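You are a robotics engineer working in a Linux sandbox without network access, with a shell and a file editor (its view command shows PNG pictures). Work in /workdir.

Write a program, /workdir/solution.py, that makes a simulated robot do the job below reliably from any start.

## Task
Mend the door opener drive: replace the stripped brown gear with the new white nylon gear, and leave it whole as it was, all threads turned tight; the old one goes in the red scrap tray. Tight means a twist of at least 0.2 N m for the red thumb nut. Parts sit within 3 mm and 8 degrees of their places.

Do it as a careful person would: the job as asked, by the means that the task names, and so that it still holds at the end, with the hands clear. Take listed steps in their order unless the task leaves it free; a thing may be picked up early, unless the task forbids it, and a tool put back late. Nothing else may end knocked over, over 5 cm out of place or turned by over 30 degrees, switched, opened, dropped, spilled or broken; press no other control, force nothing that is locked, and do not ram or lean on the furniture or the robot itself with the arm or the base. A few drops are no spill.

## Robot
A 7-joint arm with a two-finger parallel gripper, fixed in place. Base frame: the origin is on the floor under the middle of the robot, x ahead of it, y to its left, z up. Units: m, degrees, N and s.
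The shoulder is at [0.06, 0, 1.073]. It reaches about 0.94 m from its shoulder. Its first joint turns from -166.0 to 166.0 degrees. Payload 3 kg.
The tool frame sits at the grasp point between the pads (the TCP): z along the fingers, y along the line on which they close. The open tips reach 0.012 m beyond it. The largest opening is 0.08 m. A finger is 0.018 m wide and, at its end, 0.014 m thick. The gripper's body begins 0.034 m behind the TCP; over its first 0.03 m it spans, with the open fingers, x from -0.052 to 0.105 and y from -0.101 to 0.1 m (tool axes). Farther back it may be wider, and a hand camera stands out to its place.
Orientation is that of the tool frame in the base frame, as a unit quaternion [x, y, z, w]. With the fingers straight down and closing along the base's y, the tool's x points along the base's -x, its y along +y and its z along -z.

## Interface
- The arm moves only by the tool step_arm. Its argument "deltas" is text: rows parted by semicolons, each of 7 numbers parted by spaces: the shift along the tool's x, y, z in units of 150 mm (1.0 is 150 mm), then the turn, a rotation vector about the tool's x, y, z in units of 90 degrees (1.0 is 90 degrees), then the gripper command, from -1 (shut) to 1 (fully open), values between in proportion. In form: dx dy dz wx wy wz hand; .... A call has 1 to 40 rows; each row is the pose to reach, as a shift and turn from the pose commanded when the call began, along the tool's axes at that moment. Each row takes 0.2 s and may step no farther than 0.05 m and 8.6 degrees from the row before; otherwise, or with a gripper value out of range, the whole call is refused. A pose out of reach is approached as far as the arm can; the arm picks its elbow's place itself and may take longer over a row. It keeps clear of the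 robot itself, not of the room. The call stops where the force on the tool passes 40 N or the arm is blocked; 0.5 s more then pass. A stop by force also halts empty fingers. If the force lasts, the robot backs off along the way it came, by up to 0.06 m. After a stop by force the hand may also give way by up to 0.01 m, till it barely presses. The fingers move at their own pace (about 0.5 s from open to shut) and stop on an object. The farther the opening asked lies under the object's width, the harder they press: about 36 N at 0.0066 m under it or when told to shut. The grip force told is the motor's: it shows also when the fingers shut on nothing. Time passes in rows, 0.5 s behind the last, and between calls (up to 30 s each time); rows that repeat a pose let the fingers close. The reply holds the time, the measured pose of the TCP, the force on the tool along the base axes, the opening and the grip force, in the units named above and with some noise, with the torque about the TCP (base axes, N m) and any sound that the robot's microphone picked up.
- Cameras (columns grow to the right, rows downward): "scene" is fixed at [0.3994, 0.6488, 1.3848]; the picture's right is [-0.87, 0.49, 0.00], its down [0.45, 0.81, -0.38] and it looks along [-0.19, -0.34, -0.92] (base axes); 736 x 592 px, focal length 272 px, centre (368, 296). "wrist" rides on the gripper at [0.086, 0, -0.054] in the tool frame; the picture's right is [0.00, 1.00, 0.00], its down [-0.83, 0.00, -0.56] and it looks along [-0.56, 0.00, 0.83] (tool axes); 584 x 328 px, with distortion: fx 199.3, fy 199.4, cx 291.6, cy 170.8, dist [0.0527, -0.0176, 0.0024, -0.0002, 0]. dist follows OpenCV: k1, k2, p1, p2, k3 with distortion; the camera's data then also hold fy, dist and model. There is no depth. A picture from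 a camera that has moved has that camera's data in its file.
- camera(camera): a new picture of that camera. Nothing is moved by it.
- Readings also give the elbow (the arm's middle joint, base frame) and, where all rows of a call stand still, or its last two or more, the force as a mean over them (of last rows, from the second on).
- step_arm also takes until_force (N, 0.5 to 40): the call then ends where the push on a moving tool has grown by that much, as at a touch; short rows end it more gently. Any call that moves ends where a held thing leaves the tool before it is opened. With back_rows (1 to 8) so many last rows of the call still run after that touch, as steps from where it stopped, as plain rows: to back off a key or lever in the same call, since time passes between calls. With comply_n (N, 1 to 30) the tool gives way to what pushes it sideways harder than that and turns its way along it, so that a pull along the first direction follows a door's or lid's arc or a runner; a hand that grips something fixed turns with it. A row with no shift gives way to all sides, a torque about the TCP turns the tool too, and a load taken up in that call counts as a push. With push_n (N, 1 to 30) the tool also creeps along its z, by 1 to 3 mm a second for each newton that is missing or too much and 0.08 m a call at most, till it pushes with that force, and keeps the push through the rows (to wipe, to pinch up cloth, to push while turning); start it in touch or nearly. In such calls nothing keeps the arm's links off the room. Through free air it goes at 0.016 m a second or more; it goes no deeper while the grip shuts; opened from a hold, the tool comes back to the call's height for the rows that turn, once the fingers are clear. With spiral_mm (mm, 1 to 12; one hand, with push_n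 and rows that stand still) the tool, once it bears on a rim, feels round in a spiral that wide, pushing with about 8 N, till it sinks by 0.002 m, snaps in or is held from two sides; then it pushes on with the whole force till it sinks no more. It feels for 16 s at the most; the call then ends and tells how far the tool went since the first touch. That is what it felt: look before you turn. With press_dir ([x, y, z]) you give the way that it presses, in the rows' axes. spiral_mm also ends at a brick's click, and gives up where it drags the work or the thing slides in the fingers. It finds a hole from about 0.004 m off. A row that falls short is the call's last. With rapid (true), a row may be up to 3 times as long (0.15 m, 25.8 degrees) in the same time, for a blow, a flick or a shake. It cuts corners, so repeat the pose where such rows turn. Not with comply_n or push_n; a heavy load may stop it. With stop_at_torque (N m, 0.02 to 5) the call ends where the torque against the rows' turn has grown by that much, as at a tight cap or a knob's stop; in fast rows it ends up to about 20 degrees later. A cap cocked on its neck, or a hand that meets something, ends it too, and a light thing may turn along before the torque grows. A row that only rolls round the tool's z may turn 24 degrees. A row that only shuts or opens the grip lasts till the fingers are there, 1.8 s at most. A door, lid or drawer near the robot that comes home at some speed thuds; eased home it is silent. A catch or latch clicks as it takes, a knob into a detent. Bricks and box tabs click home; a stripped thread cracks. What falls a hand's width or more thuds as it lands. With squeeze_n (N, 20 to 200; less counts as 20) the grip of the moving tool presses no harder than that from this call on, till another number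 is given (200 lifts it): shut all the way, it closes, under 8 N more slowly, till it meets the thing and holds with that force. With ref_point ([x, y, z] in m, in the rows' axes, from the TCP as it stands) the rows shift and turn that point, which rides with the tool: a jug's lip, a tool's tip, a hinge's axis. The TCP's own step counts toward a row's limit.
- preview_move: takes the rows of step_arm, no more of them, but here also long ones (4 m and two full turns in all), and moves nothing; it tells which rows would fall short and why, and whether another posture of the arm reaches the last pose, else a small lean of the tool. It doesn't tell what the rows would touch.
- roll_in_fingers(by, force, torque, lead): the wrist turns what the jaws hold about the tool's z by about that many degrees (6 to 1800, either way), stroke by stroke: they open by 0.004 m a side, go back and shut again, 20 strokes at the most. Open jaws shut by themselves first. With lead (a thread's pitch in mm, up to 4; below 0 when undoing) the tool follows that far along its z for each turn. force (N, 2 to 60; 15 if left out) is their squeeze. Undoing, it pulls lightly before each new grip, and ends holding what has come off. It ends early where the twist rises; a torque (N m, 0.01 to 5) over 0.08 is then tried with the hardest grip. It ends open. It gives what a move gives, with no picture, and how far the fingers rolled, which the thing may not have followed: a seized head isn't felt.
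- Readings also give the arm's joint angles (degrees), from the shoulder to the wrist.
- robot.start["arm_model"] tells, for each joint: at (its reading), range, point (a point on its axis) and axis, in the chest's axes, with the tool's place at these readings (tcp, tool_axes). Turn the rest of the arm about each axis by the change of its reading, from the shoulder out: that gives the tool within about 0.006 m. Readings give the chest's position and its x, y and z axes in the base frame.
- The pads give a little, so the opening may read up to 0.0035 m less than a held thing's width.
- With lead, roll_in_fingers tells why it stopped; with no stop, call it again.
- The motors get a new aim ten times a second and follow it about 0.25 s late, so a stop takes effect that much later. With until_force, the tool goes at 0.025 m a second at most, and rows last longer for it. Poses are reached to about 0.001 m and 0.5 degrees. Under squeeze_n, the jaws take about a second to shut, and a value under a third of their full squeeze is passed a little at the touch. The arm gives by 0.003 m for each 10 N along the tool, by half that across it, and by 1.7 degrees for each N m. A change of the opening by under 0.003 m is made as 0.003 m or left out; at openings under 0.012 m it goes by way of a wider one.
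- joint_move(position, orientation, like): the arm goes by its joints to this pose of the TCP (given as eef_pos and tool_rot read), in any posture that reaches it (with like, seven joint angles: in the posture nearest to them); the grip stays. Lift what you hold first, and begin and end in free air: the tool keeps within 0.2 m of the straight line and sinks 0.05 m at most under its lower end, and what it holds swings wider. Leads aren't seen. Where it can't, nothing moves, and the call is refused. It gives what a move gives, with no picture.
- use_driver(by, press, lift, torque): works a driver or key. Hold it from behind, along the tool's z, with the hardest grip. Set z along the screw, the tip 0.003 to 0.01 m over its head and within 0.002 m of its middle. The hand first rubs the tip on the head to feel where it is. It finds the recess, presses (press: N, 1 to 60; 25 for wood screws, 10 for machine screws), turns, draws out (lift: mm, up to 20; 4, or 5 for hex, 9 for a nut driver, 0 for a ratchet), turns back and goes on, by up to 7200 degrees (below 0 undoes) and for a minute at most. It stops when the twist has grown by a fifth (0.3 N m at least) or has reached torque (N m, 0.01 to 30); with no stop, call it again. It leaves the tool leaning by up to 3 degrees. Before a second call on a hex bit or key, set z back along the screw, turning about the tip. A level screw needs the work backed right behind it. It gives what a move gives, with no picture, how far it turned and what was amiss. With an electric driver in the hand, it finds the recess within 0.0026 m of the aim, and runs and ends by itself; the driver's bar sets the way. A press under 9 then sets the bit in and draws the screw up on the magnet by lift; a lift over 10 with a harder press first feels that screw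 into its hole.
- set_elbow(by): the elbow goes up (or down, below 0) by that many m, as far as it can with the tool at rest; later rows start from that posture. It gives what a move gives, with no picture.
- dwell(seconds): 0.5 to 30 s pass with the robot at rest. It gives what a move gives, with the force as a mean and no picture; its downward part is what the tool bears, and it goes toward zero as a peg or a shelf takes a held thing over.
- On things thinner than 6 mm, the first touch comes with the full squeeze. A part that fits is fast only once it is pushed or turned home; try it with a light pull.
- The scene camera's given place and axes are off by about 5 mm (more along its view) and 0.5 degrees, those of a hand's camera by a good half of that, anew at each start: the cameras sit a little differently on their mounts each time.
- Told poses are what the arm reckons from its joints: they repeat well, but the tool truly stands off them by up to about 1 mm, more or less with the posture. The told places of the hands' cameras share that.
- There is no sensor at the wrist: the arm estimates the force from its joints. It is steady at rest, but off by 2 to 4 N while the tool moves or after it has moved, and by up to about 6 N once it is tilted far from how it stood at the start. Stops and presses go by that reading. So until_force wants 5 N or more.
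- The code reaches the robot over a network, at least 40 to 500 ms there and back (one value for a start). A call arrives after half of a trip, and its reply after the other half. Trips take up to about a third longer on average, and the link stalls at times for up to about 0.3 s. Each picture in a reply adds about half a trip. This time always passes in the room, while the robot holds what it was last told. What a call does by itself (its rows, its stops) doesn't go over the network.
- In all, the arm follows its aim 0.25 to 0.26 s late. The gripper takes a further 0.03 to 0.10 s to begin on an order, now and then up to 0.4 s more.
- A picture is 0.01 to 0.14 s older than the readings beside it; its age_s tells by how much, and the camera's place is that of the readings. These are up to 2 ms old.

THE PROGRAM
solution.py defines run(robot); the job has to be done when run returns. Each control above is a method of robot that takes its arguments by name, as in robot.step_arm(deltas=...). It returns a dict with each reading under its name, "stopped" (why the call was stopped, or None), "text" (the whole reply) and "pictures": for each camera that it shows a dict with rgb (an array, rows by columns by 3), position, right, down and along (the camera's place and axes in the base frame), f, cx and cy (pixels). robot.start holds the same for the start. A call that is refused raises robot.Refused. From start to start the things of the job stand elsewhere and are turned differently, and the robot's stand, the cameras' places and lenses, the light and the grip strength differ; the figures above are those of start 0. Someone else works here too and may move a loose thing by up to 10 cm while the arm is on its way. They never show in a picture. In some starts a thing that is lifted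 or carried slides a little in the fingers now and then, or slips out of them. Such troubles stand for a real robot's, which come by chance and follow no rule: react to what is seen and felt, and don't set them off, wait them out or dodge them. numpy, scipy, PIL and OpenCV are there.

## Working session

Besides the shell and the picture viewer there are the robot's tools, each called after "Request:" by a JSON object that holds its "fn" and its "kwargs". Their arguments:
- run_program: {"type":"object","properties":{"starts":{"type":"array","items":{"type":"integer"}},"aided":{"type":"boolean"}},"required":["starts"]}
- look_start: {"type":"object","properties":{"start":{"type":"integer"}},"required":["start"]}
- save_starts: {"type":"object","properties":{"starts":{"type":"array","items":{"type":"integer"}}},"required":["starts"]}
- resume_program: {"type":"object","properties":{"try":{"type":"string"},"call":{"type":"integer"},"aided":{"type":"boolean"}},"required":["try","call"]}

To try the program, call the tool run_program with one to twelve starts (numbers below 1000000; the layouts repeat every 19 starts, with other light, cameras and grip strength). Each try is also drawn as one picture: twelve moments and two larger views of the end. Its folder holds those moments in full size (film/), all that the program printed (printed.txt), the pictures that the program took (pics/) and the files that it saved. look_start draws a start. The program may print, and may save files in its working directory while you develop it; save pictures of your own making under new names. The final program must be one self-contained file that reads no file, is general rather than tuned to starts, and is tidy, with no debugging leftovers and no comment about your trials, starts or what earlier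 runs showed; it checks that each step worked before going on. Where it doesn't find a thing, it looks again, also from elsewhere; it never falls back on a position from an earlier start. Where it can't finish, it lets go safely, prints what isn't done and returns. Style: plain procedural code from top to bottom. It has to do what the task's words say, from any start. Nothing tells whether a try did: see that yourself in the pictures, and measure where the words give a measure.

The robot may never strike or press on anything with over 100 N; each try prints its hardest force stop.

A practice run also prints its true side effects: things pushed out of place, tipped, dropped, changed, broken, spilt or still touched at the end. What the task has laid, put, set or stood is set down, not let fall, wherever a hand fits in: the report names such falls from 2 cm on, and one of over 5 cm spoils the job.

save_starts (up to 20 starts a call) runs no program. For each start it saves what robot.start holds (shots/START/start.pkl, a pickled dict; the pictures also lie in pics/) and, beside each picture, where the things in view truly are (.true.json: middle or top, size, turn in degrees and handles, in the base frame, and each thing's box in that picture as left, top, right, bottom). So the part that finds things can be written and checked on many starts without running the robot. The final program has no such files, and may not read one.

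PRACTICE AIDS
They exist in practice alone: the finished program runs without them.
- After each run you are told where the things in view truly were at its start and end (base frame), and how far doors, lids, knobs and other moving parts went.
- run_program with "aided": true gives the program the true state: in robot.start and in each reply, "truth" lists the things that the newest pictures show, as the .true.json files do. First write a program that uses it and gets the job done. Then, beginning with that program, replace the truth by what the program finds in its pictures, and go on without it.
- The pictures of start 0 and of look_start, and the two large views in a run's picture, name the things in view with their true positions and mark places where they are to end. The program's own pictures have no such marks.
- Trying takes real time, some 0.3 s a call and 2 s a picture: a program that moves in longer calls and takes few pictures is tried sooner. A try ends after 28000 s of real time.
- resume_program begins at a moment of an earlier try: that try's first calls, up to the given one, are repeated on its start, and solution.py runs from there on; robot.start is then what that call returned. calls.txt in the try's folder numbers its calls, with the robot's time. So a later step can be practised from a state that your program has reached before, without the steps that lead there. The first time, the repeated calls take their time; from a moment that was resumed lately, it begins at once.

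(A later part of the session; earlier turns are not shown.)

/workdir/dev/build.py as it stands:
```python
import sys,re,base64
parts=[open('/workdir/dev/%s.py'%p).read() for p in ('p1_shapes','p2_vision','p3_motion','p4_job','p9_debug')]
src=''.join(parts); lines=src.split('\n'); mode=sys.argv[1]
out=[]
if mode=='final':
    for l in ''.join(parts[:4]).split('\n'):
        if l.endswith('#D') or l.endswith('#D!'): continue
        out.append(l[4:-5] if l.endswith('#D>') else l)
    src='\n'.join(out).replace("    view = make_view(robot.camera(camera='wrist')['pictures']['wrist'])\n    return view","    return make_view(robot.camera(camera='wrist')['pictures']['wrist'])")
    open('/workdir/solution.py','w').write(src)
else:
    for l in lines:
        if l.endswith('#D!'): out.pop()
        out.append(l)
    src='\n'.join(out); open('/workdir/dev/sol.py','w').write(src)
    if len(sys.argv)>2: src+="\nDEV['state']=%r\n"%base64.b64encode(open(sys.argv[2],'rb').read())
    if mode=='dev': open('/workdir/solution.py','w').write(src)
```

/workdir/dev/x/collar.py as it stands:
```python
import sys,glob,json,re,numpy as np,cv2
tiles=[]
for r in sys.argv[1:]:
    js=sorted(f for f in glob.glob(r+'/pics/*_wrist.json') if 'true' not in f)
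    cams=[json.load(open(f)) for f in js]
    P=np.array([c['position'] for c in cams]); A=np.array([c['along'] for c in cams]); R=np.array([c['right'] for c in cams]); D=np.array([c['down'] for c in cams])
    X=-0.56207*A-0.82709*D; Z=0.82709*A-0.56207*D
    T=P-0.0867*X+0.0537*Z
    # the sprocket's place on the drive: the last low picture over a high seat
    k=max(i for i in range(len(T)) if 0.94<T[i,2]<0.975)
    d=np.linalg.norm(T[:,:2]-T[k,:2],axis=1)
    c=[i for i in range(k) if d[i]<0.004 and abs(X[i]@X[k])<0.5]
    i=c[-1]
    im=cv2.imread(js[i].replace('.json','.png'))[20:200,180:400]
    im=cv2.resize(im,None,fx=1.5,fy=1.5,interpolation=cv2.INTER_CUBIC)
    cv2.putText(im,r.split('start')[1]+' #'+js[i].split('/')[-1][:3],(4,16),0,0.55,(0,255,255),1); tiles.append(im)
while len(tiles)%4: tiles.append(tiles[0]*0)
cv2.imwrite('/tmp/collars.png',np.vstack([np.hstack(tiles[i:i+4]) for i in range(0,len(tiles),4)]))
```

Request:
{"fn": "run_program", "kwargs": {"starts": [133,122,112,121,110,116,5009,5004,5013], "aided": true}}

```text
start 133: the program ran to its end; ended at 46 s after 27 calls; force stops 0; side effects: none; picture: runs/046_start133/film.png
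truly, at the start (base frame, m): white nylon gear middle [0.76, 0.534, 0.754], turned -2.0 degrees; output gear middle [0.534, 0.582, 0.854], turned -40.0 degrees; gear bridge middle [0.514, 0.599, 0.858], turned -40.0 degrees; thrust collar middle [0.504, 0.607, 0.846], turned -40.0 degrees; red thumb nut middle [0.445, 0.656, 0.873], turned -40.0 degrees; red thumb nut middle [0.582, 0.542, 0.873], turned -40.0 degrees; drive sprocket middle [0.534, 0.582, 0.879], turned -40.0 degrees; stripped brown gear middle [0.504, 0.607, 0.826], turned -40.0 degrees; scrap tray top [0.287, 0.767, 0.744], turned -76.0 degrees
truly, at the end (base frame, m): white nylon gear middle [0.76, 0.534, 0.754], turned -2.0 degrees; output gear middle [0.534, 0.582, 0.854], turned -40.0 degrees; gear bridge middle [0.514, 0.599, 0.858], turned -40.0 degrees; red thumb nut middle [0.445, 0.656, 0.873], turned -40.0 degrees; red thumb nut middle [0.582, 0.542, 0.873], turned -40.0 degrees; drive sprocket middle [0.534, 0.582, 0.879], turned -40.0 degrees; stripped brown gear middle [0.504, 0.607, 0.826], turned -40.0 degrees; scrap tray top [0.287, 0.767, 0.744], turned -76.0 degrees
truly, parts that move: motor pinion turns from 0 (shut) to 360 (open) degrees: 0 at the start, 0 to 0 on the way, 0 at the end
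pics 5 7 True [31.8, 61.0, 10.5, 53.2, -11.8, 37.4, 3.6]
-22:1 -7:1 7:1 22:1

start 122: the program ran to its end; ended at 113 s after 48 calls; force stops 0; side effects: none; picture: runs/046_start122/film.png
truly, at the start (base frame, m): white nylon gear middle [0.625, 0.223, 0.754], turned 63.0 degrees; output gear middle [0.66, 0.411, 0.854], turned -53.0 degrees; gear bridge middle [0.644, 0.432, 0.858], turned -53.0 degrees; thrust collar middle [0.637, 0.442, 0.846], turned -53.0 degrees; red thumb nut middle [0.591, 0.503, 0.873], turned -53.0 degrees; red thumb nut middle [0.697, 0.361, 0.873], turned -53.0 degrees; drive sprocket middle [0.66, 0.411, 0.879], turned -53.0 degrees; stripped brown gear middle [0.637, 0.442, 0.826], turned -53.0 degrees; scrap tray top [0.48, 0.656, 0.744], turned -57.0 degrees
truly, at the end (base frame, m): white nylon gear middle [0.625, 0.223, 0.754], turned 63.0 degrees; output gear middle [0.66, 0.411, 0.854], turned -53.0 degrees; gear bridge middle [0.644, 0.432, 0.858], turned -53.0 degrees; red thumb nut middle [0.591, 0.503, 0.873], turned -53.0 degrees; red thumb nut middle [0.697, 0.361, 0.873], turned -53.0 degrees; drive sprocket middle [0.66, 0.411, 0.879], turned -53.0 degrees; stripped brown gear middle [0.637, 0.442, 0.826], turned -53.0 degrees; scrap tray top [0.48, 0.656, 0.744], turned -57.0 degrees
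truly, parts that move: motor pinion turns from 0 (shut) to 360 (open) degrees: 0 at the start, 0 to 0 on the way, 0 at the end
the drive was not found

start 112: the program ran to its end; ended at 35 s after 24 calls; force stops 0; side effects: none; picture: runs/046_start112/film.png
truly, at the start (base frame, m): white nylon gear middle [0.731, 0.337, 0.754], turned 149.0 degrees; output gear middle [0.55, 0.555, 0.854], turned -35.0 degrees; gear bridge middle [0.528, 0.569, 0.858], turned -35.0 degrees; red thumb nut middle [0.455, 0.62, 0.873], turned -35.0 degrees; red thumb nut middle [0.601, 0.519, 0.873], turned -35.0 degrees; drive sprocket middle [0.55, 0.554, 0.879], turned -35.0 degrees; stripped brown gear middle [0.518, 0.576, 0.826], turned -35.0 degrees; scrap tray top [0.297, 0.783, 0.744], turned -39.0 degrees; motor pinion middle [0.487, 0.598, 0.819], turned to 0.0 degrees (shut 0.0, open 360.0); door opener drive middle [0.528, 0.569, 0.809], turned -35.0 degrees
truly, at the end (base frame, m): white nylon gear middle [0.731, 0.337, 0.754], turned 149.0 degrees; output gear middle [0.55, 0.555, 0.854], turned -35.0 degrees; gear bridge middle [0.528, 0.569, 0.858], turned -35.0 degrees; red thumb nut middle [0.455, 0.62, 0.873], turned -35.0 degrees; red thumb nut middle [0.601, 0.519, 0.873], turned -35.0 degrees; drive sprocket middle [0.55, 0.554, 0.879], turned -35.0 degrees; stripped brown gear middle [0.518, 0.576, 0.826], turned -35.0 degrees; scrap tray top [0.297, 0.783, 0.744], turned -39.0 degrees
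truly, parts that move: motor pinion turns from 0 (shut) to 360 (open) degrees: 0 at the start, 0 to 0 on the way, 0 at the end
pics 3 5 True [29.9, 53.8, -5.0, 70.9, 4.8, 55.4, -13.2]
-20:0 -5:0 9:1 24:0

start 121: the program ran to its end; ended at 34 s after 24 calls; force stops 0; side effects: none; picture: runs/046_start121/film.png
truly, at the start (base frame, m): white nylon gear middle [0.603, -0.203, 0.754], turned -90.0 degrees; output gear middle [0.623, 0.07, 0.854], turned -76.0 degrees; gear bridge middle [0.617, 0.095, 0.858], turned -76.0 degrees; red thumb nut middle [0.595, 0.181, 0.873], turned -76.0 degrees; red thumb nut middle [0.639, 0.009, 0.873], turned -76.0 degrees; drive sprocket middle [0.623, 0.069, 0.879], turned -76.0 degrees; stripped brown gear middle [0.614, 0.107, 0.826], turned -76.0 degrees; scrap tray top [0.53, 0.399, 0.744], turned -43.0 degrees; red scrap tray middle [0.53, 0.399, 0.755], turned -43.0 degrees; motor pinion middle [0.605, 0.143, 0.819], turned to 0.0 degrees (shut 0.0, open 360.0)
truly, at the end (base frame, m): white nylon gear middle [0.603, -0.203, 0.754], turned -90.0 degrees; output gear middle [0.623, 0.07, 0.854], turned -76.0 degrees; gear bridge middle [0.617, 0.095, 0.858], turned -76.0 degrees; red thumb nut middle [0.595, 0.181, 0.873], turned -76.0 degrees; red thumb nut middle [0.639, 0.009, 0.873], turned -76.0 degrees; drive sprocket middle [0.623, 0.069, 0.879], turned -76.0 degrees; stripped brown gear middle [0.614, 0.107, 0.826], turned -76.0 degrees; scrap tray top [0.53, 0.399, 0.744], turned -43.0 degrees; motor pinion middle [0.605, 0.143, 0.819], turned to 0.0 degrees (shut 0.0, open 360.0); door opener drive middle [0.617, 0.095, 0.809], turned -76.0 degrees; red scrap tray middle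 [0.53, 0.399, 0.755], turned -43.0 degrees
truly, parts that move: motor pinion turns from 0 (shut) to 360 (open) degrees: 0 at the start, 0 to 0 on the way, 0 at the end
pics 3 5 True [9.6, 29.4, -29.6, 120.9, 24.7, 35.4, -33.2]
-24:1 -9:0 5:0 20:0

start 110: the program ran to its end; ended at 35 s after 24 calls; force stops 0; side effects: none; picture: runs/046_start110/film.png
truly, at the start (base frame, m): white nylon gear middle [0.667, 0.42, 0.754], turned 5.0 degrees; output gear middle [0.473, 0.52, 0.854], turned -33.0 degrees; gear bridge middle [0.452, 0.534, 0.858], turned -33.0 degrees; red thumb nut middle [0.377, 0.582, 0.873], turned -33.0 degrees; red thumb nut middle [0.526, 0.486, 0.873], turned -33.0 degrees; drive sprocket middle [0.474, 0.52, 0.879], turned -33.0 degrees; stripped brown gear middle [0.441, 0.54, 0.826], turned -33.0 degrees; scrap tray top [0.26, 0.675, 0.744], turned -21.0 degrees; motor pinion middle [0.41, 0.561, 0.819], turned to 0.0 degrees (shut 0.0, open 360.0); door opener drive middle [0.452, 0.534, 0.809], turned -33.0 degrees
truly, at the end (base frame, m): white nylon gear middle [0.667, 0.42, 0.754], turned 5.0 degrees; output gear middle [0.473, 0.52, 0.854], turned -33.0 degrees; gear bridge middle [0.452, 0.534, 0.858], turned -33.0 degrees; red thumb nut middle [0.377, 0.582, 0.873], turned -33.0 degrees; red thumb nut middle [0.526, 0.486, 0.873], turned -33.0 degrees; drive sprocket middle [0.474, 0.52, 0.879], turned -33.0 degrees; stripped brown gear middle [0.441, 0.54, 0.826], turned -33.0 degrees; scrap tray top [0.26, 0.675, 0.744], turned -21.0 degrees; motor pinion middle [0.41, 0.561, 0.819], turned to 0.0 degrees (shut 0.0, open 360.0); door opener drive middle [0.452, 0.534, 0.809], turned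 -33.0 degrees; red scrap tray middle [0.26, 0.675, 0.755], turned -21.0 degrees
truly, parts that move: motor pinion turns from 0 (shut) to 360 (open) degrees: 0 at the start, 0 to 0 on the way, 0 at the end
pics 3 5 True [53.5, 53.6, -26.5, 76.9, 26.1, 55.5, -17.7]
-23:1 -8:1 6:0 21:0

start 116: the program ran to its end; ended at 33 s after 24 calls; force stops 0; side effects: none; picture: runs/046_start116/film.png
truly, at the start (base frame, m): white nylon gear middle [0.61, 0.45, 0.754], turned -168.0 degrees; output gear middle [0.438, 0.538, 0.854], turned -38.0 degrees; gear bridge middle [0.417, 0.554, 0.858], turned -38.0 degrees; red thumb nut middle [0.347, 0.608, 0.873], turned -38.0 degrees; red thumb nut middle [0.488, 0.499, 0.873], turned -38.0 degrees; drive sprocket middle [0.438, 0.538, 0.879], turned -38.0 degrees; stripped brown gear middle [0.408, 0.561, 0.826], turned -38.0 degrees; scrap tray top [0.19, 0.629, 0.744], turned -35.0 degrees; motor pinion middle [0.378, 0.584, 0.819], turned to 0.0 degrees (shut 0.0, open 360.0); door opener drive middle [0.417, 0.554, 0.809], turned -38.0 degrees; red scrap tray middle [0.19, 0.629, 0.755], turned -35.0 degrees
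truly, at the end (base frame, m): white nylon gear middle [0.61, 0.45, 0.754], turned -168.0 degrees; output gear middle [0.438, 0.538, 0.854], turned -38.0 degrees; gear bridge middle [0.417, 0.554, 0.858], turned -38.0 degrees; red thumb nut middle [0.347, 0.608, 0.873], turned -38.0 degrees; red thumb nut middle [0.488, 0.499, 0.873], turned -38.0 degrees; drive sprocket middle [0.438, 0.538, 0.879], turned -38.0 degrees; stripped brown gear middle [0.408, 0.561, 0.826], turned -38.0 degrees; scrap tray top [0.19, 0.629, 0.744], turned -35.0 degrees; motor pinion middle [0.378, 0.584, 0.819], turned to 0.0 degrees (shut 0.0, open 360.0); red scrap tray middle [0.19, 0.629, 0.755], turned -35.0 degrees; door opener drive middle [0.417, 0.554, 0.809], turned -38.0 degrees
truly, parts that move: motor pinion turns from 0 (shut) to 360 (open) degrees: 0 at the start, 0 to 0 on the way, 0 at the end
pics 3 5 True [39.8, 44.0, -0.6, 88.5, 0.1, 47.4, -67.0]
-27:1 -12:1 2:1 17:1

start 5009: the program ran to its end; ended at 42 s after 26 calls; force stops 0; side effects: none; picture: runs/046_start5009/film.png
truly, at the start (base frame, m): white nylon gear middle [0.791, 0.202, 0.754], turned -112.0 degrees; output gear middle [0.685, 0.345, 0.854], turned -52.0 degrees; gear bridge middle [0.669, 0.365, 0.858], turned -52.0 degrees; red thumb nut middle [0.614, 0.435, 0.873], turned -52.0 degrees; red thumb nut middle [0.724, 0.295, 0.873], turned -52.0 degrees; drive sprocket middle [0.686, 0.345, 0.879], turned -52.0 degrees; stripped brown gear middle [0.662, 0.375, 0.826], turned -52.0 degrees; scrap tray top [0.572, 0.588, 0.744], turned -86.0 degrees; motor pinion middle [0.638, 0.405, 0.819], turned to 0.0 degrees (shut 0.0, open 360.0); door opener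 drive middle [0.669, 0.365, 0.809], turned -52.0 degrees
truly, at the end (base frame, m): white nylon gear middle [0.791, 0.202, 0.754], turned -112.0 degrees; output gear middle [0.685, 0.345, 0.854], turned -52.0 degrees; gear bridge middle [0.669, 0.365, 0.858], turned -52.0 degrees; red thumb nut middle [0.614, 0.435, 0.873], turned -52.0 degrees; red thumb nut middle [0.724, 0.295, 0.873], turned -52.0 degrees; drive sprocket middle [0.686, 0.345, 0.879], turned -52.0 degrees; stripped brown gear middle [0.662, 0.375, 0.826], turned -52.0 degrees; scrap tray top [0.572, 0.588, 0.744], turned -86.0 degrees
truly, parts that move: motor pinion turns from 0 (shut) to 360 (open) degrees: 0 at the start, 0 to 0 on the way, 0 at the end
pics 3 5 True [13.1, 53.7, 3.8, 70.9, -4.0, 55.4, -74.9]
-30:no -15:0 0:1 14:1 29:no

start 5004: the program ran to its end; ended at 33 s after 24 calls; force stops 0; side effects: none; picture: runs/046_start5004/film.png
truly, at the start (base frame, m): white nylon gear middle [0.603, -0.203, 0.754], turned -90.0 degrees; output gear middle [0.623, 0.07, 0.854], turned -76.0 degrees; gear bridge middle [0.617, 0.095, 0.858], turned -76.0 degrees; red thumb nut middle [0.595, 0.181, 0.873], turned -76.0 degrees; red thumb nut middle [0.639, 0.009, 0.873], turned -76.0 degrees; drive sprocket middle [0.623, 0.069, 0.879], turned -76.0 degrees; stripped brown gear middle [0.614, 0.107, 0.826], turned -76.0 degrees; scrap tray top [0.53, 0.399, 0.744], turned -43.0 degrees; motor pinion middle [0.605, 0.143, 0.819], turned to 0.0 degrees (shut 0.0, open 360.0); door opener drive middle [0.617, 0.095, 0.809], turned -76.0 degrees
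truly, at the end (base frame, m): white nylon gear middle [0.603, -0.203, 0.754], turned -90.0 degrees; output gear middle [0.623, 0.07, 0.854], turned -76.0 degrees; gear bridge middle [0.617, 0.095, 0.858], turned -76.0 degrees; red thumb nut middle [0.595, 0.181, 0.873], turned -76.0 degrees; red thumb nut middle [0.639, 0.009, 0.873], turned -76.0 degrees; drive sprocket middle [0.623, 0.069, 0.879], turned -76.0 degrees; stripped brown gear middle [0.614, 0.107, 0.826], turned -76.0 degrees; scrap tray top [0.53, 0.399, 0.744], turned -43.0 degrees; motor pinion middle [0.605, 0.143, 0.819], turned to 0.0 degrees (shut 0.0, open 360.0); door opener drive middle [0.617, 0.095, 0.809], turned -76.0 degrees; red scrap tray middle [0.53, 0.399, 0.755], turned -43.0 degrees
truly, parts that move: motor pinion turns from 0 (shut) to 360 (open) degrees: 0 at the start, 0 to 0 on the way, 0 at the end
pics 3 5 True [-14.2, 25.8, -6.2, 121.6, 5.3, 32.9, -20.4]
-24:1 -9:1 5:0 20:1

start 5013: the program ran to its end; ended at 44 s after 25 calls; force stops 0; side effects: none; picture: runs/046_start5013/film.png
truly, at the start (base frame, m): white nylon gear middle [0.883, 0.266, 0.754], turned 113.0 degrees; output gear middle [0.651, 0.334, 0.854], turned -59.0 degrees; gear bridge middle [0.638, 0.356, 0.858], turned -59.0 degrees; red thumb nut middle [0.592, 0.432, 0.873], turned -59.0 degrees; red thumb nut middle [0.684, 0.28, 0.873], turned -59.0 degrees; drive sprocket middle [0.651, 0.334, 0.879], turned -59.0 degrees; stripped brown gear middle [0.631, 0.366, 0.826], turned -59.0 degrees; scrap tray top [0.461, 0.533, 0.744], turned -81.0 degrees
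truly, at the end (base frame, m): white nylon gear middle [0.883, 0.266, 0.754], turned 113.0 degrees; output gear middle [0.651, 0.334, 0.854], turned -59.0 degrees; gear bridge middle [0.638, 0.356, 0.858], turned -59.0 degrees; red thumb nut middle [0.592, 0.432, 0.873], turned -59.0 degrees; red thumb nut middle [0.684, 0.28, 0.873], turned -59.0 degrees; drive sprocket middle [0.651, 0.334, 0.879], turned -59.0 degrees; stripped brown gear middle [0.631, 0.366, 0.826], turned -59.0 degrees; scrap tray top [0.461, 0.533, 0.744], turned -81.0 degrees; red scrap tray middle [0.461, 0.533, 0.755], turned -81.0 degrees; motor pinion middle [0.612, 0.399, 0.819], turned to 0.0 degrees (shut 0.0, open 360.0)
truly, parts that move: motor pinion turns from 0 (shut) to 360 (open) degrees: 0 at the start, 0 to 0 on the way, 0 at the end
pics 3 5 True [8.4, 69.5, 14.7, 51.4, 6.8, 36.6, -42.9]
-31:no -16:1 -1:1 13:0 28:1
```

```bash
cd /workdir && python3 dev/build.py final
```

```text
(no output)
```

```bash
cd /workdir && python3 -c "import solution" && cp solution.py dev/final_v4.py; diff dev/final_v3.py solution.py
```

```text
1010,1012c1010,1011
<     sweep = [bearing + turn for turn in (0, -40, 40, -80, 80, -120, 120, -160, -200)]
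<     sweep = [from_polar(radius, angle, 1.12) for radius in (0.48, 0.56) for angle in sweep
<              if abs(angle) < 150]
---
>     angles = sorted(range(-105, 106, 15), key=lambda angle: abs(angle - bearing))
>     sweep = [from_polar(0.52 if angle % 30 else 0.58, angle, 1.12) for angle in angles]
```

Request:
{"fn": "run_program", "kwargs": {"starts": [143,144,145,146,147,148,149,150,151,152,153,154]}}

```text
start 143: the program ran to its end; ended at 1205 s after 337 calls; force stops 0; side effects: none; picture: runs/047_start143/film.png
truly, at the start (base frame, m): white nylon gear middle [0.698, 0.317, 0.754], turned -163.0 degrees; output gear middle [0.595, 0.458, 0.854], turned -41.0 degrees; gear bridge middle [0.576, 0.475, 0.858], turned -41.0 degrees; red thumb nut middle [0.509, 0.534, 0.873], turned -41.0 degrees; red thumb nut middle [0.643, 0.417, 0.873], turned -41.0 degrees; drive sprocket middle [0.595, 0.458, 0.879], turned -41.0 degrees; stripped brown gear middle [0.567, 0.483, 0.826], turned -41.0 degrees; scrap tray top [0.322, 0.613, 0.744], turned -54.0 degrees
truly, at the end (base frame, m): white nylon gear middle [0.566, 0.483, 0.826], turned -150.0 degrees; output gear middle [0.594, 0.458, 0.854], turned -41.0 degrees; gear bridge middle [0.575, 0.475, 0.858], turned -41.0 degrees; red thumb nut middle [0.508, 0.533, 0.873], turned -179.0 degrees; red thumb nut middle [0.642, 0.416, 0.873], turned 155.0 degrees; drive sprocket middle [0.595, 0.457, 0.879], turned -37.0 degrees; stripped brown gear middle [0.322, 0.616, 0.758], turned -63.0 degrees; scrap tray top [0.322, 0.613, 0.744], turned -54.0 degrees; red scrap tray middle [0.322, 0.613, 0.755], turned -54.0 degrees; motor pinion middle [0.537, 0.508, 0.819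], turned to 0.0 degrees (shut 0.0, open 360.0)
truly, parts that move: motor pinion turns from 0 (shut) to 360 (open) degrees: 0 at the start, 0 to 0 on the way, 0 at the end
The drive is mended and the old gear is in the scrap tray.

start 144: the program ran to its end; ended at 1170 s after 336 calls; force stops 0; side effects: none; picture: runs/047_start144/film.png
truly, at the start (base frame, m): white nylon gear middle [0.641, 0.442, 0.754], turned 159.0 degrees; output gear middle [0.467, 0.539, 0.854], turned -39.0 degrees; gear bridge middle [0.447, 0.555, 0.858], turned -39.0 degrees; red thumb nut middle [0.377, 0.61, 0.873], turned -39.0 degrees; red thumb nut middle [0.516, 0.499, 0.873], turned -39.0 degrees; drive sprocket middle [0.467, 0.538, 0.879], turned -39.0 degrees; stripped brown gear middle [0.437, 0.562, 0.826], turned -39.0 degrees; scrap tray top [0.226, 0.689, 0.744], turned -28.0 degrees; motor pinion middle [0.407, 0.586, 0.819], turned to 0.0 degrees (shut 0.0, open 360.0)
truly, at the end (base frame, m): white nylon gear middle [0.437, 0.562, 0.826], turned -147.0 degrees; output gear middle [0.466, 0.538, 0.854], turned -38.0 degrees; gear bridge middle [0.446, 0.554, 0.858], turned -39.0 degrees; red thumb nut middle [0.377, 0.61, 0.873], turned -146.0 degrees; red thumb nut middle [0.515, 0.498, 0.873], turned 174.0 degrees; drive sprocket middle [0.466, 0.538, 0.879], turned -38.0 degrees; stripped brown gear middle [0.231, 0.697, 0.758], turned -53.0 degrees; scrap tray top [0.226, 0.689, 0.744], turned -28.0 degrees; motor pinion middle [0.407, 0.586, 0.819], turned to 0.0 degrees (shut 0.0, open 360.0); door opener drive middle [0.446, 0.554, 0.809], turned -39.0 degrees; red scrap tray middle [0.226, 0.689, 0.755], turned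 -28.0 degrees
truly, parts that move: motor pinion turns from 0 (shut) to 360 (open) degrees: 0 at the start, 0 to 0 on the way, 0 at the end
Trying again: the fingers missed the collar.
The drive is mended and the old gear is in the scrap tray.

start 145: the program ran to its end; ended at 1161 s after 331 calls; force stops 0; side effects: none; picture: runs/047_start145/film.png
truly, at the start (base frame, m): white nylon gear middle [0.791, 0.202, 0.754], turned -112.0 degrees; output gear middle [0.685, 0.345, 0.854], turned -52.0 degrees; gear bridge middle [0.669, 0.365, 0.858], turned -52.0 degrees; red thumb nut middle [0.614, 0.435, 0.873], turned -52.0 degrees; red thumb nut middle [0.724, 0.295, 0.873], turned -52.0 degrees; drive sprocket middle [0.686, 0.345, 0.879], turned -52.0 degrees; stripped brown gear middle [0.662, 0.375, 0.826], turned -52.0 degrees; scrap tray top [0.572, 0.588, 0.744], turned -86.0 degrees; motor pinion middle [0.638, 0.405, 0.819], turned to 0.0 degrees (shut 0.0, open 360.0)
truly, at the end (base frame, m): white nylon gear middle [0.661, 0.375, 0.826], turned -122.0 degrees; output gear middle [0.685, 0.345, 0.854], turned -51.0 degrees; gear bridge middle [0.669, 0.365, 0.858], turned -52.0 degrees; red thumb nut middle [0.614, 0.435, 0.873], turned 159.0 degrees; red thumb nut middle [0.724, 0.295, 0.873], turned 134.0 degrees; drive sprocket middle [0.685, 0.344, 0.879], turned -48.0 degrees; stripped brown gear middle [0.574, 0.568, 0.758], turned -80.0 degrees; scrap tray top [0.572, 0.588, 0.744], turned -86.0 degrees; motor pinion middle [0.638, 0.404, 0.819], turned to -0.0 degrees (shut 0.0, open 360.0); door opener drive middle [0.669, 0.365, 0.809], turned -52.0 degrees
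truly, parts that move: motor pinion turns from 0 (shut) to 360 (open) degrees: 0 at the start, 0 to 0 on the way, -0 at the end
The drive is mended and the old gear is in the scrap tray.

start 146: the program ran to its end; ended at 1146 s after 335 calls; force stops 0; side effects: none; picture: runs/047_start146/film.png
truly, at the start (base frame, m): white nylon gear middle [0.906, 0.138, 0.754], turned -31.0 degrees; output gear middle [0.667, 0.292, 0.854], turned -56.0 degrees; gear bridge middle [0.652, 0.313, 0.858], turned -56.0 degrees; red thumb nut middle [0.602, 0.387, 0.873], turned -56.0 degrees; red thumb nut middle [0.702, 0.24, 0.873], turned -56.0 degrees; drive sprocket middle [0.667, 0.291, 0.879], turned -56.0 degrees; stripped brown gear middle [0.645, 0.323, 0.826], turned -56.0 degrees; scrap tray top [0.515, 0.551, 0.744], turned -54.0 degrees; motor pinion middle [0.624, 0.354, 0.819], turned to 0.0 degrees (shut 0.0, open 360.0); door opener drive middle [0.652, 0.313, 0.809], turned -56.0 degrees
truly, at the end (base frame, m): white nylon gear middle [0.645, 0.323, 0.826], turned 52.0 degrees; output gear middle [0.666, 0.291, 0.854], turned -55.0 degrees; gear bridge middle [0.651, 0.313, 0.858], turned -56.0 degrees; red thumb nut middle [0.602, 0.386, 0.873], turned -180.0 degrees; red thumb nut middle [0.701, 0.239, 0.873], turned 135.0 degrees; drive sprocket middle [0.666, 0.291, 0.879], turned -53.0 degrees; stripped brown gear middle [0.522, 0.556, 0.758], turned -79.0 degrees; scrap tray top [0.515, 0.551, 0.744], turned -54.0 degrees; motor pinion middle [0.623, 0.354, 0.819], turned to 0.0 degrees (shut 0.0, open 360.0); door opener drive middle [0.651, 0.313, 0.809], turned -56.0 degrees; red scrap tray middle [0.515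, 0.551, 0.755], turned -54.0 degrees
truly, parts that move: motor pinion turns from 0 (shut) to 360 (open) degrees: 0 at the start, 0 to 0 on the way, 0 at the end
The drive is mended and the old gear is in the scrap tray.

start 147: the program ran to its end; ended at 1165 s after 324 calls; force stops 0; side effects: none; picture: runs/047_start147/film.png
truly, at the start (base frame, m): white nylon gear middle [0.562, 0.217, 0.754], turned -42.0 degrees; output gear middle [0.479, 0.431, 0.854], turned -45.0 degrees; gear bridge middle [0.46, 0.45, 0.858], turned -45.0 degrees; red thumb nut middle [0.398, 0.513, 0.873], turned -45.0 degrees; red thumb nut middle [0.523, 0.387, 0.873], turned -45.0 degrees; drive sprocket middle [0.479, 0.431, 0.879], turned -45.0 degrees; stripped brown gear middle [0.452, 0.458, 0.826], turned -45.0 degrees; scrap tray top [0.207, 0.552, 0.744], turned -36.0 degrees
truly, at the end (base frame, m): white nylon gear middle [0.452, 0.458, 0.826], turned 26.0 degrees; output gear middle [0.478, 0.431, 0.854], turned -45.0 degrees; gear bridge middle [0.46, 0.449, 0.858], turned -45.0 degrees; red thumb nut middle [0.397, 0.512, 0.873], turned -145.0 degrees; red thumb nut middle [0.523, 0.386, 0.873], turned -174.0 degrees; drive sprocket middle [0.478, 0.431, 0.879], turned -41.0 degrees; stripped brown gear middle [0.192, 0.565, 0.758], turned -46.0 degrees; scrap tray top [0.207, 0.552, 0.744], turned -36.0 degrees; red scrap tray middle [0.207, 0.552, 0.755], turned -36.0 degrees; motor pinion middle [0.425, 0.485, 0.819], turned to 0.0 degrees (shut 0.0, open 360.0); door opener drive middle [0.46, 0.449, 0.809], turned -45.0 degrees
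truly, parts that move: motor pinion turns from 0 (shut) to 360 (open) degrees: 0 at the start, 0 to 0 on the way, 0 at the end
The drive is mended and the old gear is in the scrap tray.

start 148: the program ran to its end; ended at 1213 s after 335 calls; force stops 0; side effects: none; picture: runs/047_start148/film.png
truly, at the start (base frame, m): white nylon gear middle [0.667, 0.42, 0.754], turned 5.0 degrees; output gear middle [0.473, 0.52, 0.854], turned -33.0 degrees; gear bridge middle [0.452, 0.534, 0.858], turned -33.0 degrees; red thumb nut middle [0.377, 0.582, 0.873], turned -33.0 degrees; red thumb nut middle [0.526, 0.486, 0.873], turned -33.0 degrees; drive sprocket middle [0.474, 0.52, 0.879], turned -33.0 degrees; stripped brown gear middle [0.441, 0.54, 0.826], turned -33.0 degrees; scrap tray top [0.26, 0.675, 0.744], turned -21.0 degrees; motor pinion middle [0.41, 0.561, 0.819], turned to 0.0 degrees (shut 0.0, open 360.0); door opener drive middle [0.452, 0.534, 0.809], turned -33.0 degrees
truly, at the end (base frame, m): white nylon gear middle [0.442, 0.54, 0.826], turned 75.0 degrees; output gear middle [0.473, 0.519, 0.854], turned -33.0 degrees; gear bridge middle [0.451, 0.534, 0.858], turned -33.0 degrees; red thumb nut middle [0.377, 0.582, 0.873], turned -156.0 degrees; red thumb nut middle [0.526, 0.485, 0.873], turned -178.0 degrees; drive sprocket middle [0.473, 0.519, 0.879], turned -31.0 degrees; stripped brown gear middle [0.259, 0.67, 0.758], turned -45.0 degrees; scrap tray top [0.26, 0.675, 0.744], turned -21.0 degrees; motor pinion middle [0.41, 0.561, 0.819], turned to 0.0 degrees (shut 0.0, open 360.0); door opener drive middle [0.452, 0.534, 0.809], turned -33.0 degrees; red scrap tray middle [0.26, 0.675,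 0.755], turned -21.0 degrees
truly, parts that move: motor pinion turns from 0 (shut) to 360 (open) degrees: 0 at the start, 0 to 0 on the way, 0 at the end
The drive is mended and the old gear is in the scrap tray.

start 149: the program ran to its end; ended at 1205 s after 340 calls; force stops 1, the hardest at 40 N; side effects: none; picture: runs/047_start149/film.png
truly, at the start (base frame, m): white nylon gear middle [0.883, 0.266, 0.754], turned 113.0 degrees; output gear middle [0.651, 0.334, 0.854], turned -59.0 degrees; gear bridge middle [0.638, 0.356, 0.858], turned -59.0 degrees; red thumb nut middle [0.592, 0.432, 0.873], turned -59.0 degrees; red thumb nut middle [0.684, 0.28, 0.873], turned -59.0 degrees; drive sprocket middle [0.651, 0.334, 0.879], turned -59.0 degrees; stripped brown gear middle [0.631, 0.366, 0.826], turned -59.0 degrees; scrap tray top [0.461, 0.533, 0.744], turned -81.0 degrees; motor pinion middle [0.612, 0.399, 0.819], turned to 0.0 degrees (shut 0.0, open 360.0); door opener drive middle [0.638, 0.356, 0.809], turned -59.0 degrees
truly, at the end (base frame, m): white nylon gear middle [0.631, 0.366, 0.826], turned 158.0 degrees; output gear middle [0.65, 0.334, 0.854], turned -59.0 degrees; gear bridge middle [0.637, 0.356, 0.858], turned -59.0 degrees; red thumb nut middle [0.59, 0.432, 0.873], turned -178.0 degrees; red thumb nut middle [0.683, 0.28, 0.873], turned 166.0 degrees; drive sprocket middle [0.65, 0.334, 0.879], turned -58.0 degrees; stripped brown gear middle [0.466, 0.513, 0.758], turned -75.0 degrees; scrap tray top [0.461, 0.533, 0.744], turned -81.0 degrees; motor pinion middle [0.611, 0.399, 0.819], turned to -0.0 degrees (shut 0.0, open 360.0); red scrap tray middle [0.461, 0.533, 0.755], turned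 -81.0 degrees; door opener drive middle [0.637, 0.356, 0.809], turned -59.0 degrees
truly, parts that move: motor pinion turns from 0 (shut) to 360 (open) degrees: 0 at the start, 0 to 0 on the way, -0 at the end
The drive is mended and the old gear is in the scrap tray.

start 150: the program ran to its end; ended at 1176 s after 340 calls; force stops 0; side effects: none; picture: runs/047_start150/film.png
truly, at the start (base frame, m): white nylon gear middle [0.731, 0.337, 0.754], turned 149.0 degrees; output gear middle [0.55, 0.554, 0.854], turned -35.0 degrees; gear bridge middle [0.528, 0.569, 0.858], turned -35.0 degrees; thrust collar middle [0.519, 0.576, 0.846], turned -35.0 degrees; red thumb nut middle [0.455, 0.62, 0.873], turned -35.0 degrees; red thumb nut middle [0.602, 0.519, 0.873], turned -35.0 degrees; drive sprocket middle [0.55, 0.554, 0.879], turned -35.0 degrees; stripped brown gear middle [0.519, 0.576, 0.826], turned -35.0 degrees; scrap tray top [0.298, 0.783, 0.744], turned -39.0 degrees
truly, at the end (base frame, m): white nylon gear middle [0.518, 0.576, 0.826], turned -143.0 degrees; output gear middle [0.549, 0.553, 0.854], turned -34.0 degrees; gear bridge middle [0.528, 0.568, 0.858], turned -35.0 degrees; red thumb nut middle [0.455, 0.619, 0.873], turned 170.0 degrees; red thumb nut middle [0.601, 0.517, 0.873], turned 154.0 degrees; drive sprocket middle [0.549, 0.553, 0.879], turned -32.0 degrees; stripped brown gear middle [0.294, 0.78, 0.758], turned -63.0 degrees; scrap tray top [0.298, 0.783, 0.744], turned -39.0 degrees; motor pinion middle [0.487, 0.597, 0.819], turned to -0.0 degrees (shut 0.0, open 360.0)
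truly, parts that move: motor pinion turns from 0 (shut) to 360 (open) degrees: 0 at the start, 0 to 0 on the way, -0 at the end
The drive is mended and the old gear is in the scrap tray.

start 151: the program ran to its end; ended at 1208 s after 326 calls; force stops 0; side effects: none; picture: runs/047_start151/film.png
truly, at the start (base frame, m): white nylon gear middle [0.565, 0.283, 0.754], turned 121.0 degrees; output gear middle [0.595, 0.48, 0.854], turned -47.0 degrees; gear bridge middle [0.577, 0.498, 0.858], turned -47.0 degrees; red thumb nut middle [0.516, 0.563, 0.873], turned -47.0 degrees; red thumb nut middle [0.638, 0.434, 0.873], turned -47.0 degrees; drive sprocket middle [0.595, 0.479, 0.879], turned -47.0 degrees; stripped brown gear middle [0.569, 0.507, 0.826], turned -47.0 degrees; scrap tray top [0.492, 0.743, 0.744], turned -40.0 degrees; motor pinion middle [0.543, 0.535, 0.819], turned to 0.0 degrees (shut 0.0, open 360.0)
truly, at the end (base frame, m): white nylon gear middle [0.568, 0.506, 0.826], turned 169.0 degrees; output gear middle [0.593, 0.478, 0.854], turned -46.0 degrees; gear bridge middle [0.576, 0.497, 0.858], turned -47.0 degrees; red thumb nut middle [0.515, 0.562, 0.873], turned -169.0 degrees; red thumb nut middle [0.636, 0.432, 0.873], turned 153.0 degrees; drive sprocket middle [0.594, 0.478, 0.879], turned -46.0 degrees; stripped brown gear middle [0.49, 0.738, 0.758], turned -78.0 degrees; scrap tray top [0.492, 0.743, 0.744], turned -40.0 degrees; motor pinion middle [0.542, 0.534, 0.819], turned to -0.0 degrees (shut 0.0, open 360.0); door opener drive middle [0.576, 0.497, 0.809], turned -47.0 degrees
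truly, parts that move: motor pinion turns from 0 (shut) to 360 (open) degrees: 0 at the start, 0 to 0 on the way, -0 at the end
The drive is mended and the old gear is in the scrap tray.

start 152: the program ran to its end; ended at 1418 s after 347 calls; force stops 0; side effects: none; picture: runs/047_start152/film.png
truly, at the start (base frame, m): white nylon gear middle [0.76, 0.534, 0.754], turned -2.0 degrees; output gear middle [0.534, 0.582, 0.854], turned -40.0 degrees; gear bridge middle [0.514, 0.599, 0.858], turned -40.0 degrees; thrust collar middle [0.504, 0.607, 0.846], turned -40.0 degrees; red thumb nut middle [0.445, 0.656, 0.873], turned -40.0 degrees; red thumb nut middle [0.582, 0.542, 0.873], turned -40.0 degrees; drive sprocket middle [0.534, 0.582, 0.879], turned -40.0 degrees; stripped brown gear middle [0.504, 0.607, 0.826], turned -40.0 degrees; scrap tray top [0.287, 0.767, 0.744], turned -76.0 degrees
truly, at the end (base frame, m): white nylon gear middle [0.504, 0.606, 0.826], turned -40.0 degrees; output gear middle [0.533, 0.581, 0.854], turned -40.0 degrees; gear bridge middle [0.513, 0.598, 0.858], turned -40.0 degrees; red thumb nut middle [0.445, 0.655, 0.873], turned -165.0 degrees; red thumb nut middle [0.581, 0.541, 0.873], turned 152.0 degrees; drive sprocket middle [0.533, 0.581, 0.879], turned -38.0 degrees; stripped brown gear middle [0.293, 0.748, 0.758], turned -40.0 degrees; scrap tray top [0.287, 0.767, 0.744], turned -76.0 degrees; motor pinion middle [0.475, 0.63, 0.819], turned to -0.0 degrees (shut 0.0, open 360.0)
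truly, parts that move: motor pinion turns from 0 (shut) to 360 (open) degrees: 0 at the start, 0 to 0 on the way, -0 at the end
The drive is mended and the old gear is in the scrap tray.

start 153: the program ran to its end; ended at 1261 s after 352 calls; force stops 0; side effects: none; picture: runs/047_start153/film.png
truly, at the start (base frame, m): white nylon gear middle [0.787, 0.256, 0.754], turned -5.0 degrees; output gear middle [0.599, 0.374, 0.854], turned -44.0 degrees; gear bridge middle [0.58, 0.392, 0.858], turned -44.0 degrees; red thumb nut middle [0.515, 0.453, 0.873], turned -44.0 degrees; red thumb nut middle [0.644, 0.33, 0.873], turned -44.0 degrees; drive sprocket middle [0.599, 0.373, 0.879], turned -44.0 degrees; stripped brown gear middle [0.571, 0.4, 0.826], turned -44.0 degrees; scrap tray top [0.444, 0.55, 0.744], turned -45.0 degrees
truly, at the end (base frame, m): white nylon gear middle [0.571, 0.399, 0.826], turned 64.0 degrees; output gear middle [0.598, 0.372, 0.854], turned -44.0 degrees; gear bridge middle [0.579, 0.391, 0.858], turned -44.0 degrees; red thumb nut middle [0.515, 0.452, 0.873], turned -167.0 degrees; red thumb nut middle [0.643, 0.329, 0.873], turned 147.0 degrees; drive sprocket middle [0.598, 0.372, 0.879], turned -42.0 degrees; stripped brown gear middle [0.45, 0.556, 0.758], turned -68.0 degrees; scrap tray top [0.444, 0.55, 0.744], turned -45.0 degrees; motor pinion middle [0.543, 0.425, 0.819], turned to -0.0 degrees (shut 0.0, open 360.0); door opener drive middle [0.579, 0.39, 0.809], turned -44.0 degrees; red scrap tray middle [0.444, 0.55, 0.755], turned -45.0 degrees
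truly, parts that move: motor pinion turns from 0 (shut) to 360 (open) degrees: 0 at the start, 0 to 0 on the way, -0 at the end
Trying again: the sprocket slipped.
The drive is mended and the old gear is in the scrap tray.

start 154: the program ran to its end; ended at 1213 s after 347 calls; force stops 0; side effects: none; picture: runs/047_start154/film.png
truly, at the start (base frame, m): white nylon gear middle [0.61, 0.45, 0.754], turned -168.0 degrees; output gear middle [0.438, 0.538, 0.854], turned -38.0 degrees; gear bridge middle [0.417, 0.554, 0.858], turned -38.0 degrees; red thumb nut middle [0.347, 0.608, 0.873], turned -38.0 degrees; red thumb nut middle [0.488, 0.5, 0.873], turned -38.0 degrees; drive sprocket middle [0.438, 0.538, 0.879], turned -38.0 degrees; stripped brown gear middle [0.408, 0.561, 0.826], turned -38.0 degrees; scrap tray top [0.19, 0.629, 0.744], turned -35.0 degrees
truly, at the end (base frame, m): white nylon gear middle [0.408, 0.561, 0.826], turned -74.0 degrees; output gear middle [0.437, 0.537, 0.854], turned -38.0 degrees; gear bridge middle [0.417, 0.553, 0.858], turned -38.0 degrees; red thumb nut middle [0.347, 0.608, 0.873], turned -145.0 degrees; red thumb nut middle [0.487, 0.499, 0.873], turned -161.0 degrees; drive sprocket middle [0.438, 0.537, 0.879], turned -38.0 degrees; stripped brown gear middle [0.192, 0.631, 0.758], turned -44.0 degrees; scrap tray top [0.19, 0.629, 0.744], turned -35.0 degrees; motor pinion middle [0.378, 0.584, 0.819], turned to 0.0 degrees (shut 0.0, open 360.0); red scrap tray middle [0.19, 0.629, 0.755], turned -35.0 degrees; door opener drive middle [0.417, 0.553, 0.809], turned -38.0 degrees
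truly, parts that move: motor pinion turns from 0 (shut) to 360 (open) degrees: 0 at the start, 0 to 0 on the way, 0 at the end
The drive is mended and the old gear is in the scrap tray.
```

```bash
cd /workdir && cmp solution.py dev/final_v4.py && echo same && wc -l solution.py && ls -d runs/047_start* && python3 dev/x/collar.py runs/047_start* ; ls -la /tmp/collars.png
```

```text
same
1468 solution.py
runs/047_start143
runs/047_start144
runs/047_start145
runs/047_start146
runs/047_start147
runs/047_start148
runs/047_start149
runs/047_start150
runs/047_start151
runs/047_start152
runs/047_start153
runs/047_start154
-rw-r--r-- 1 agent agent 1508839 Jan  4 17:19 /tmp/collars.png
```

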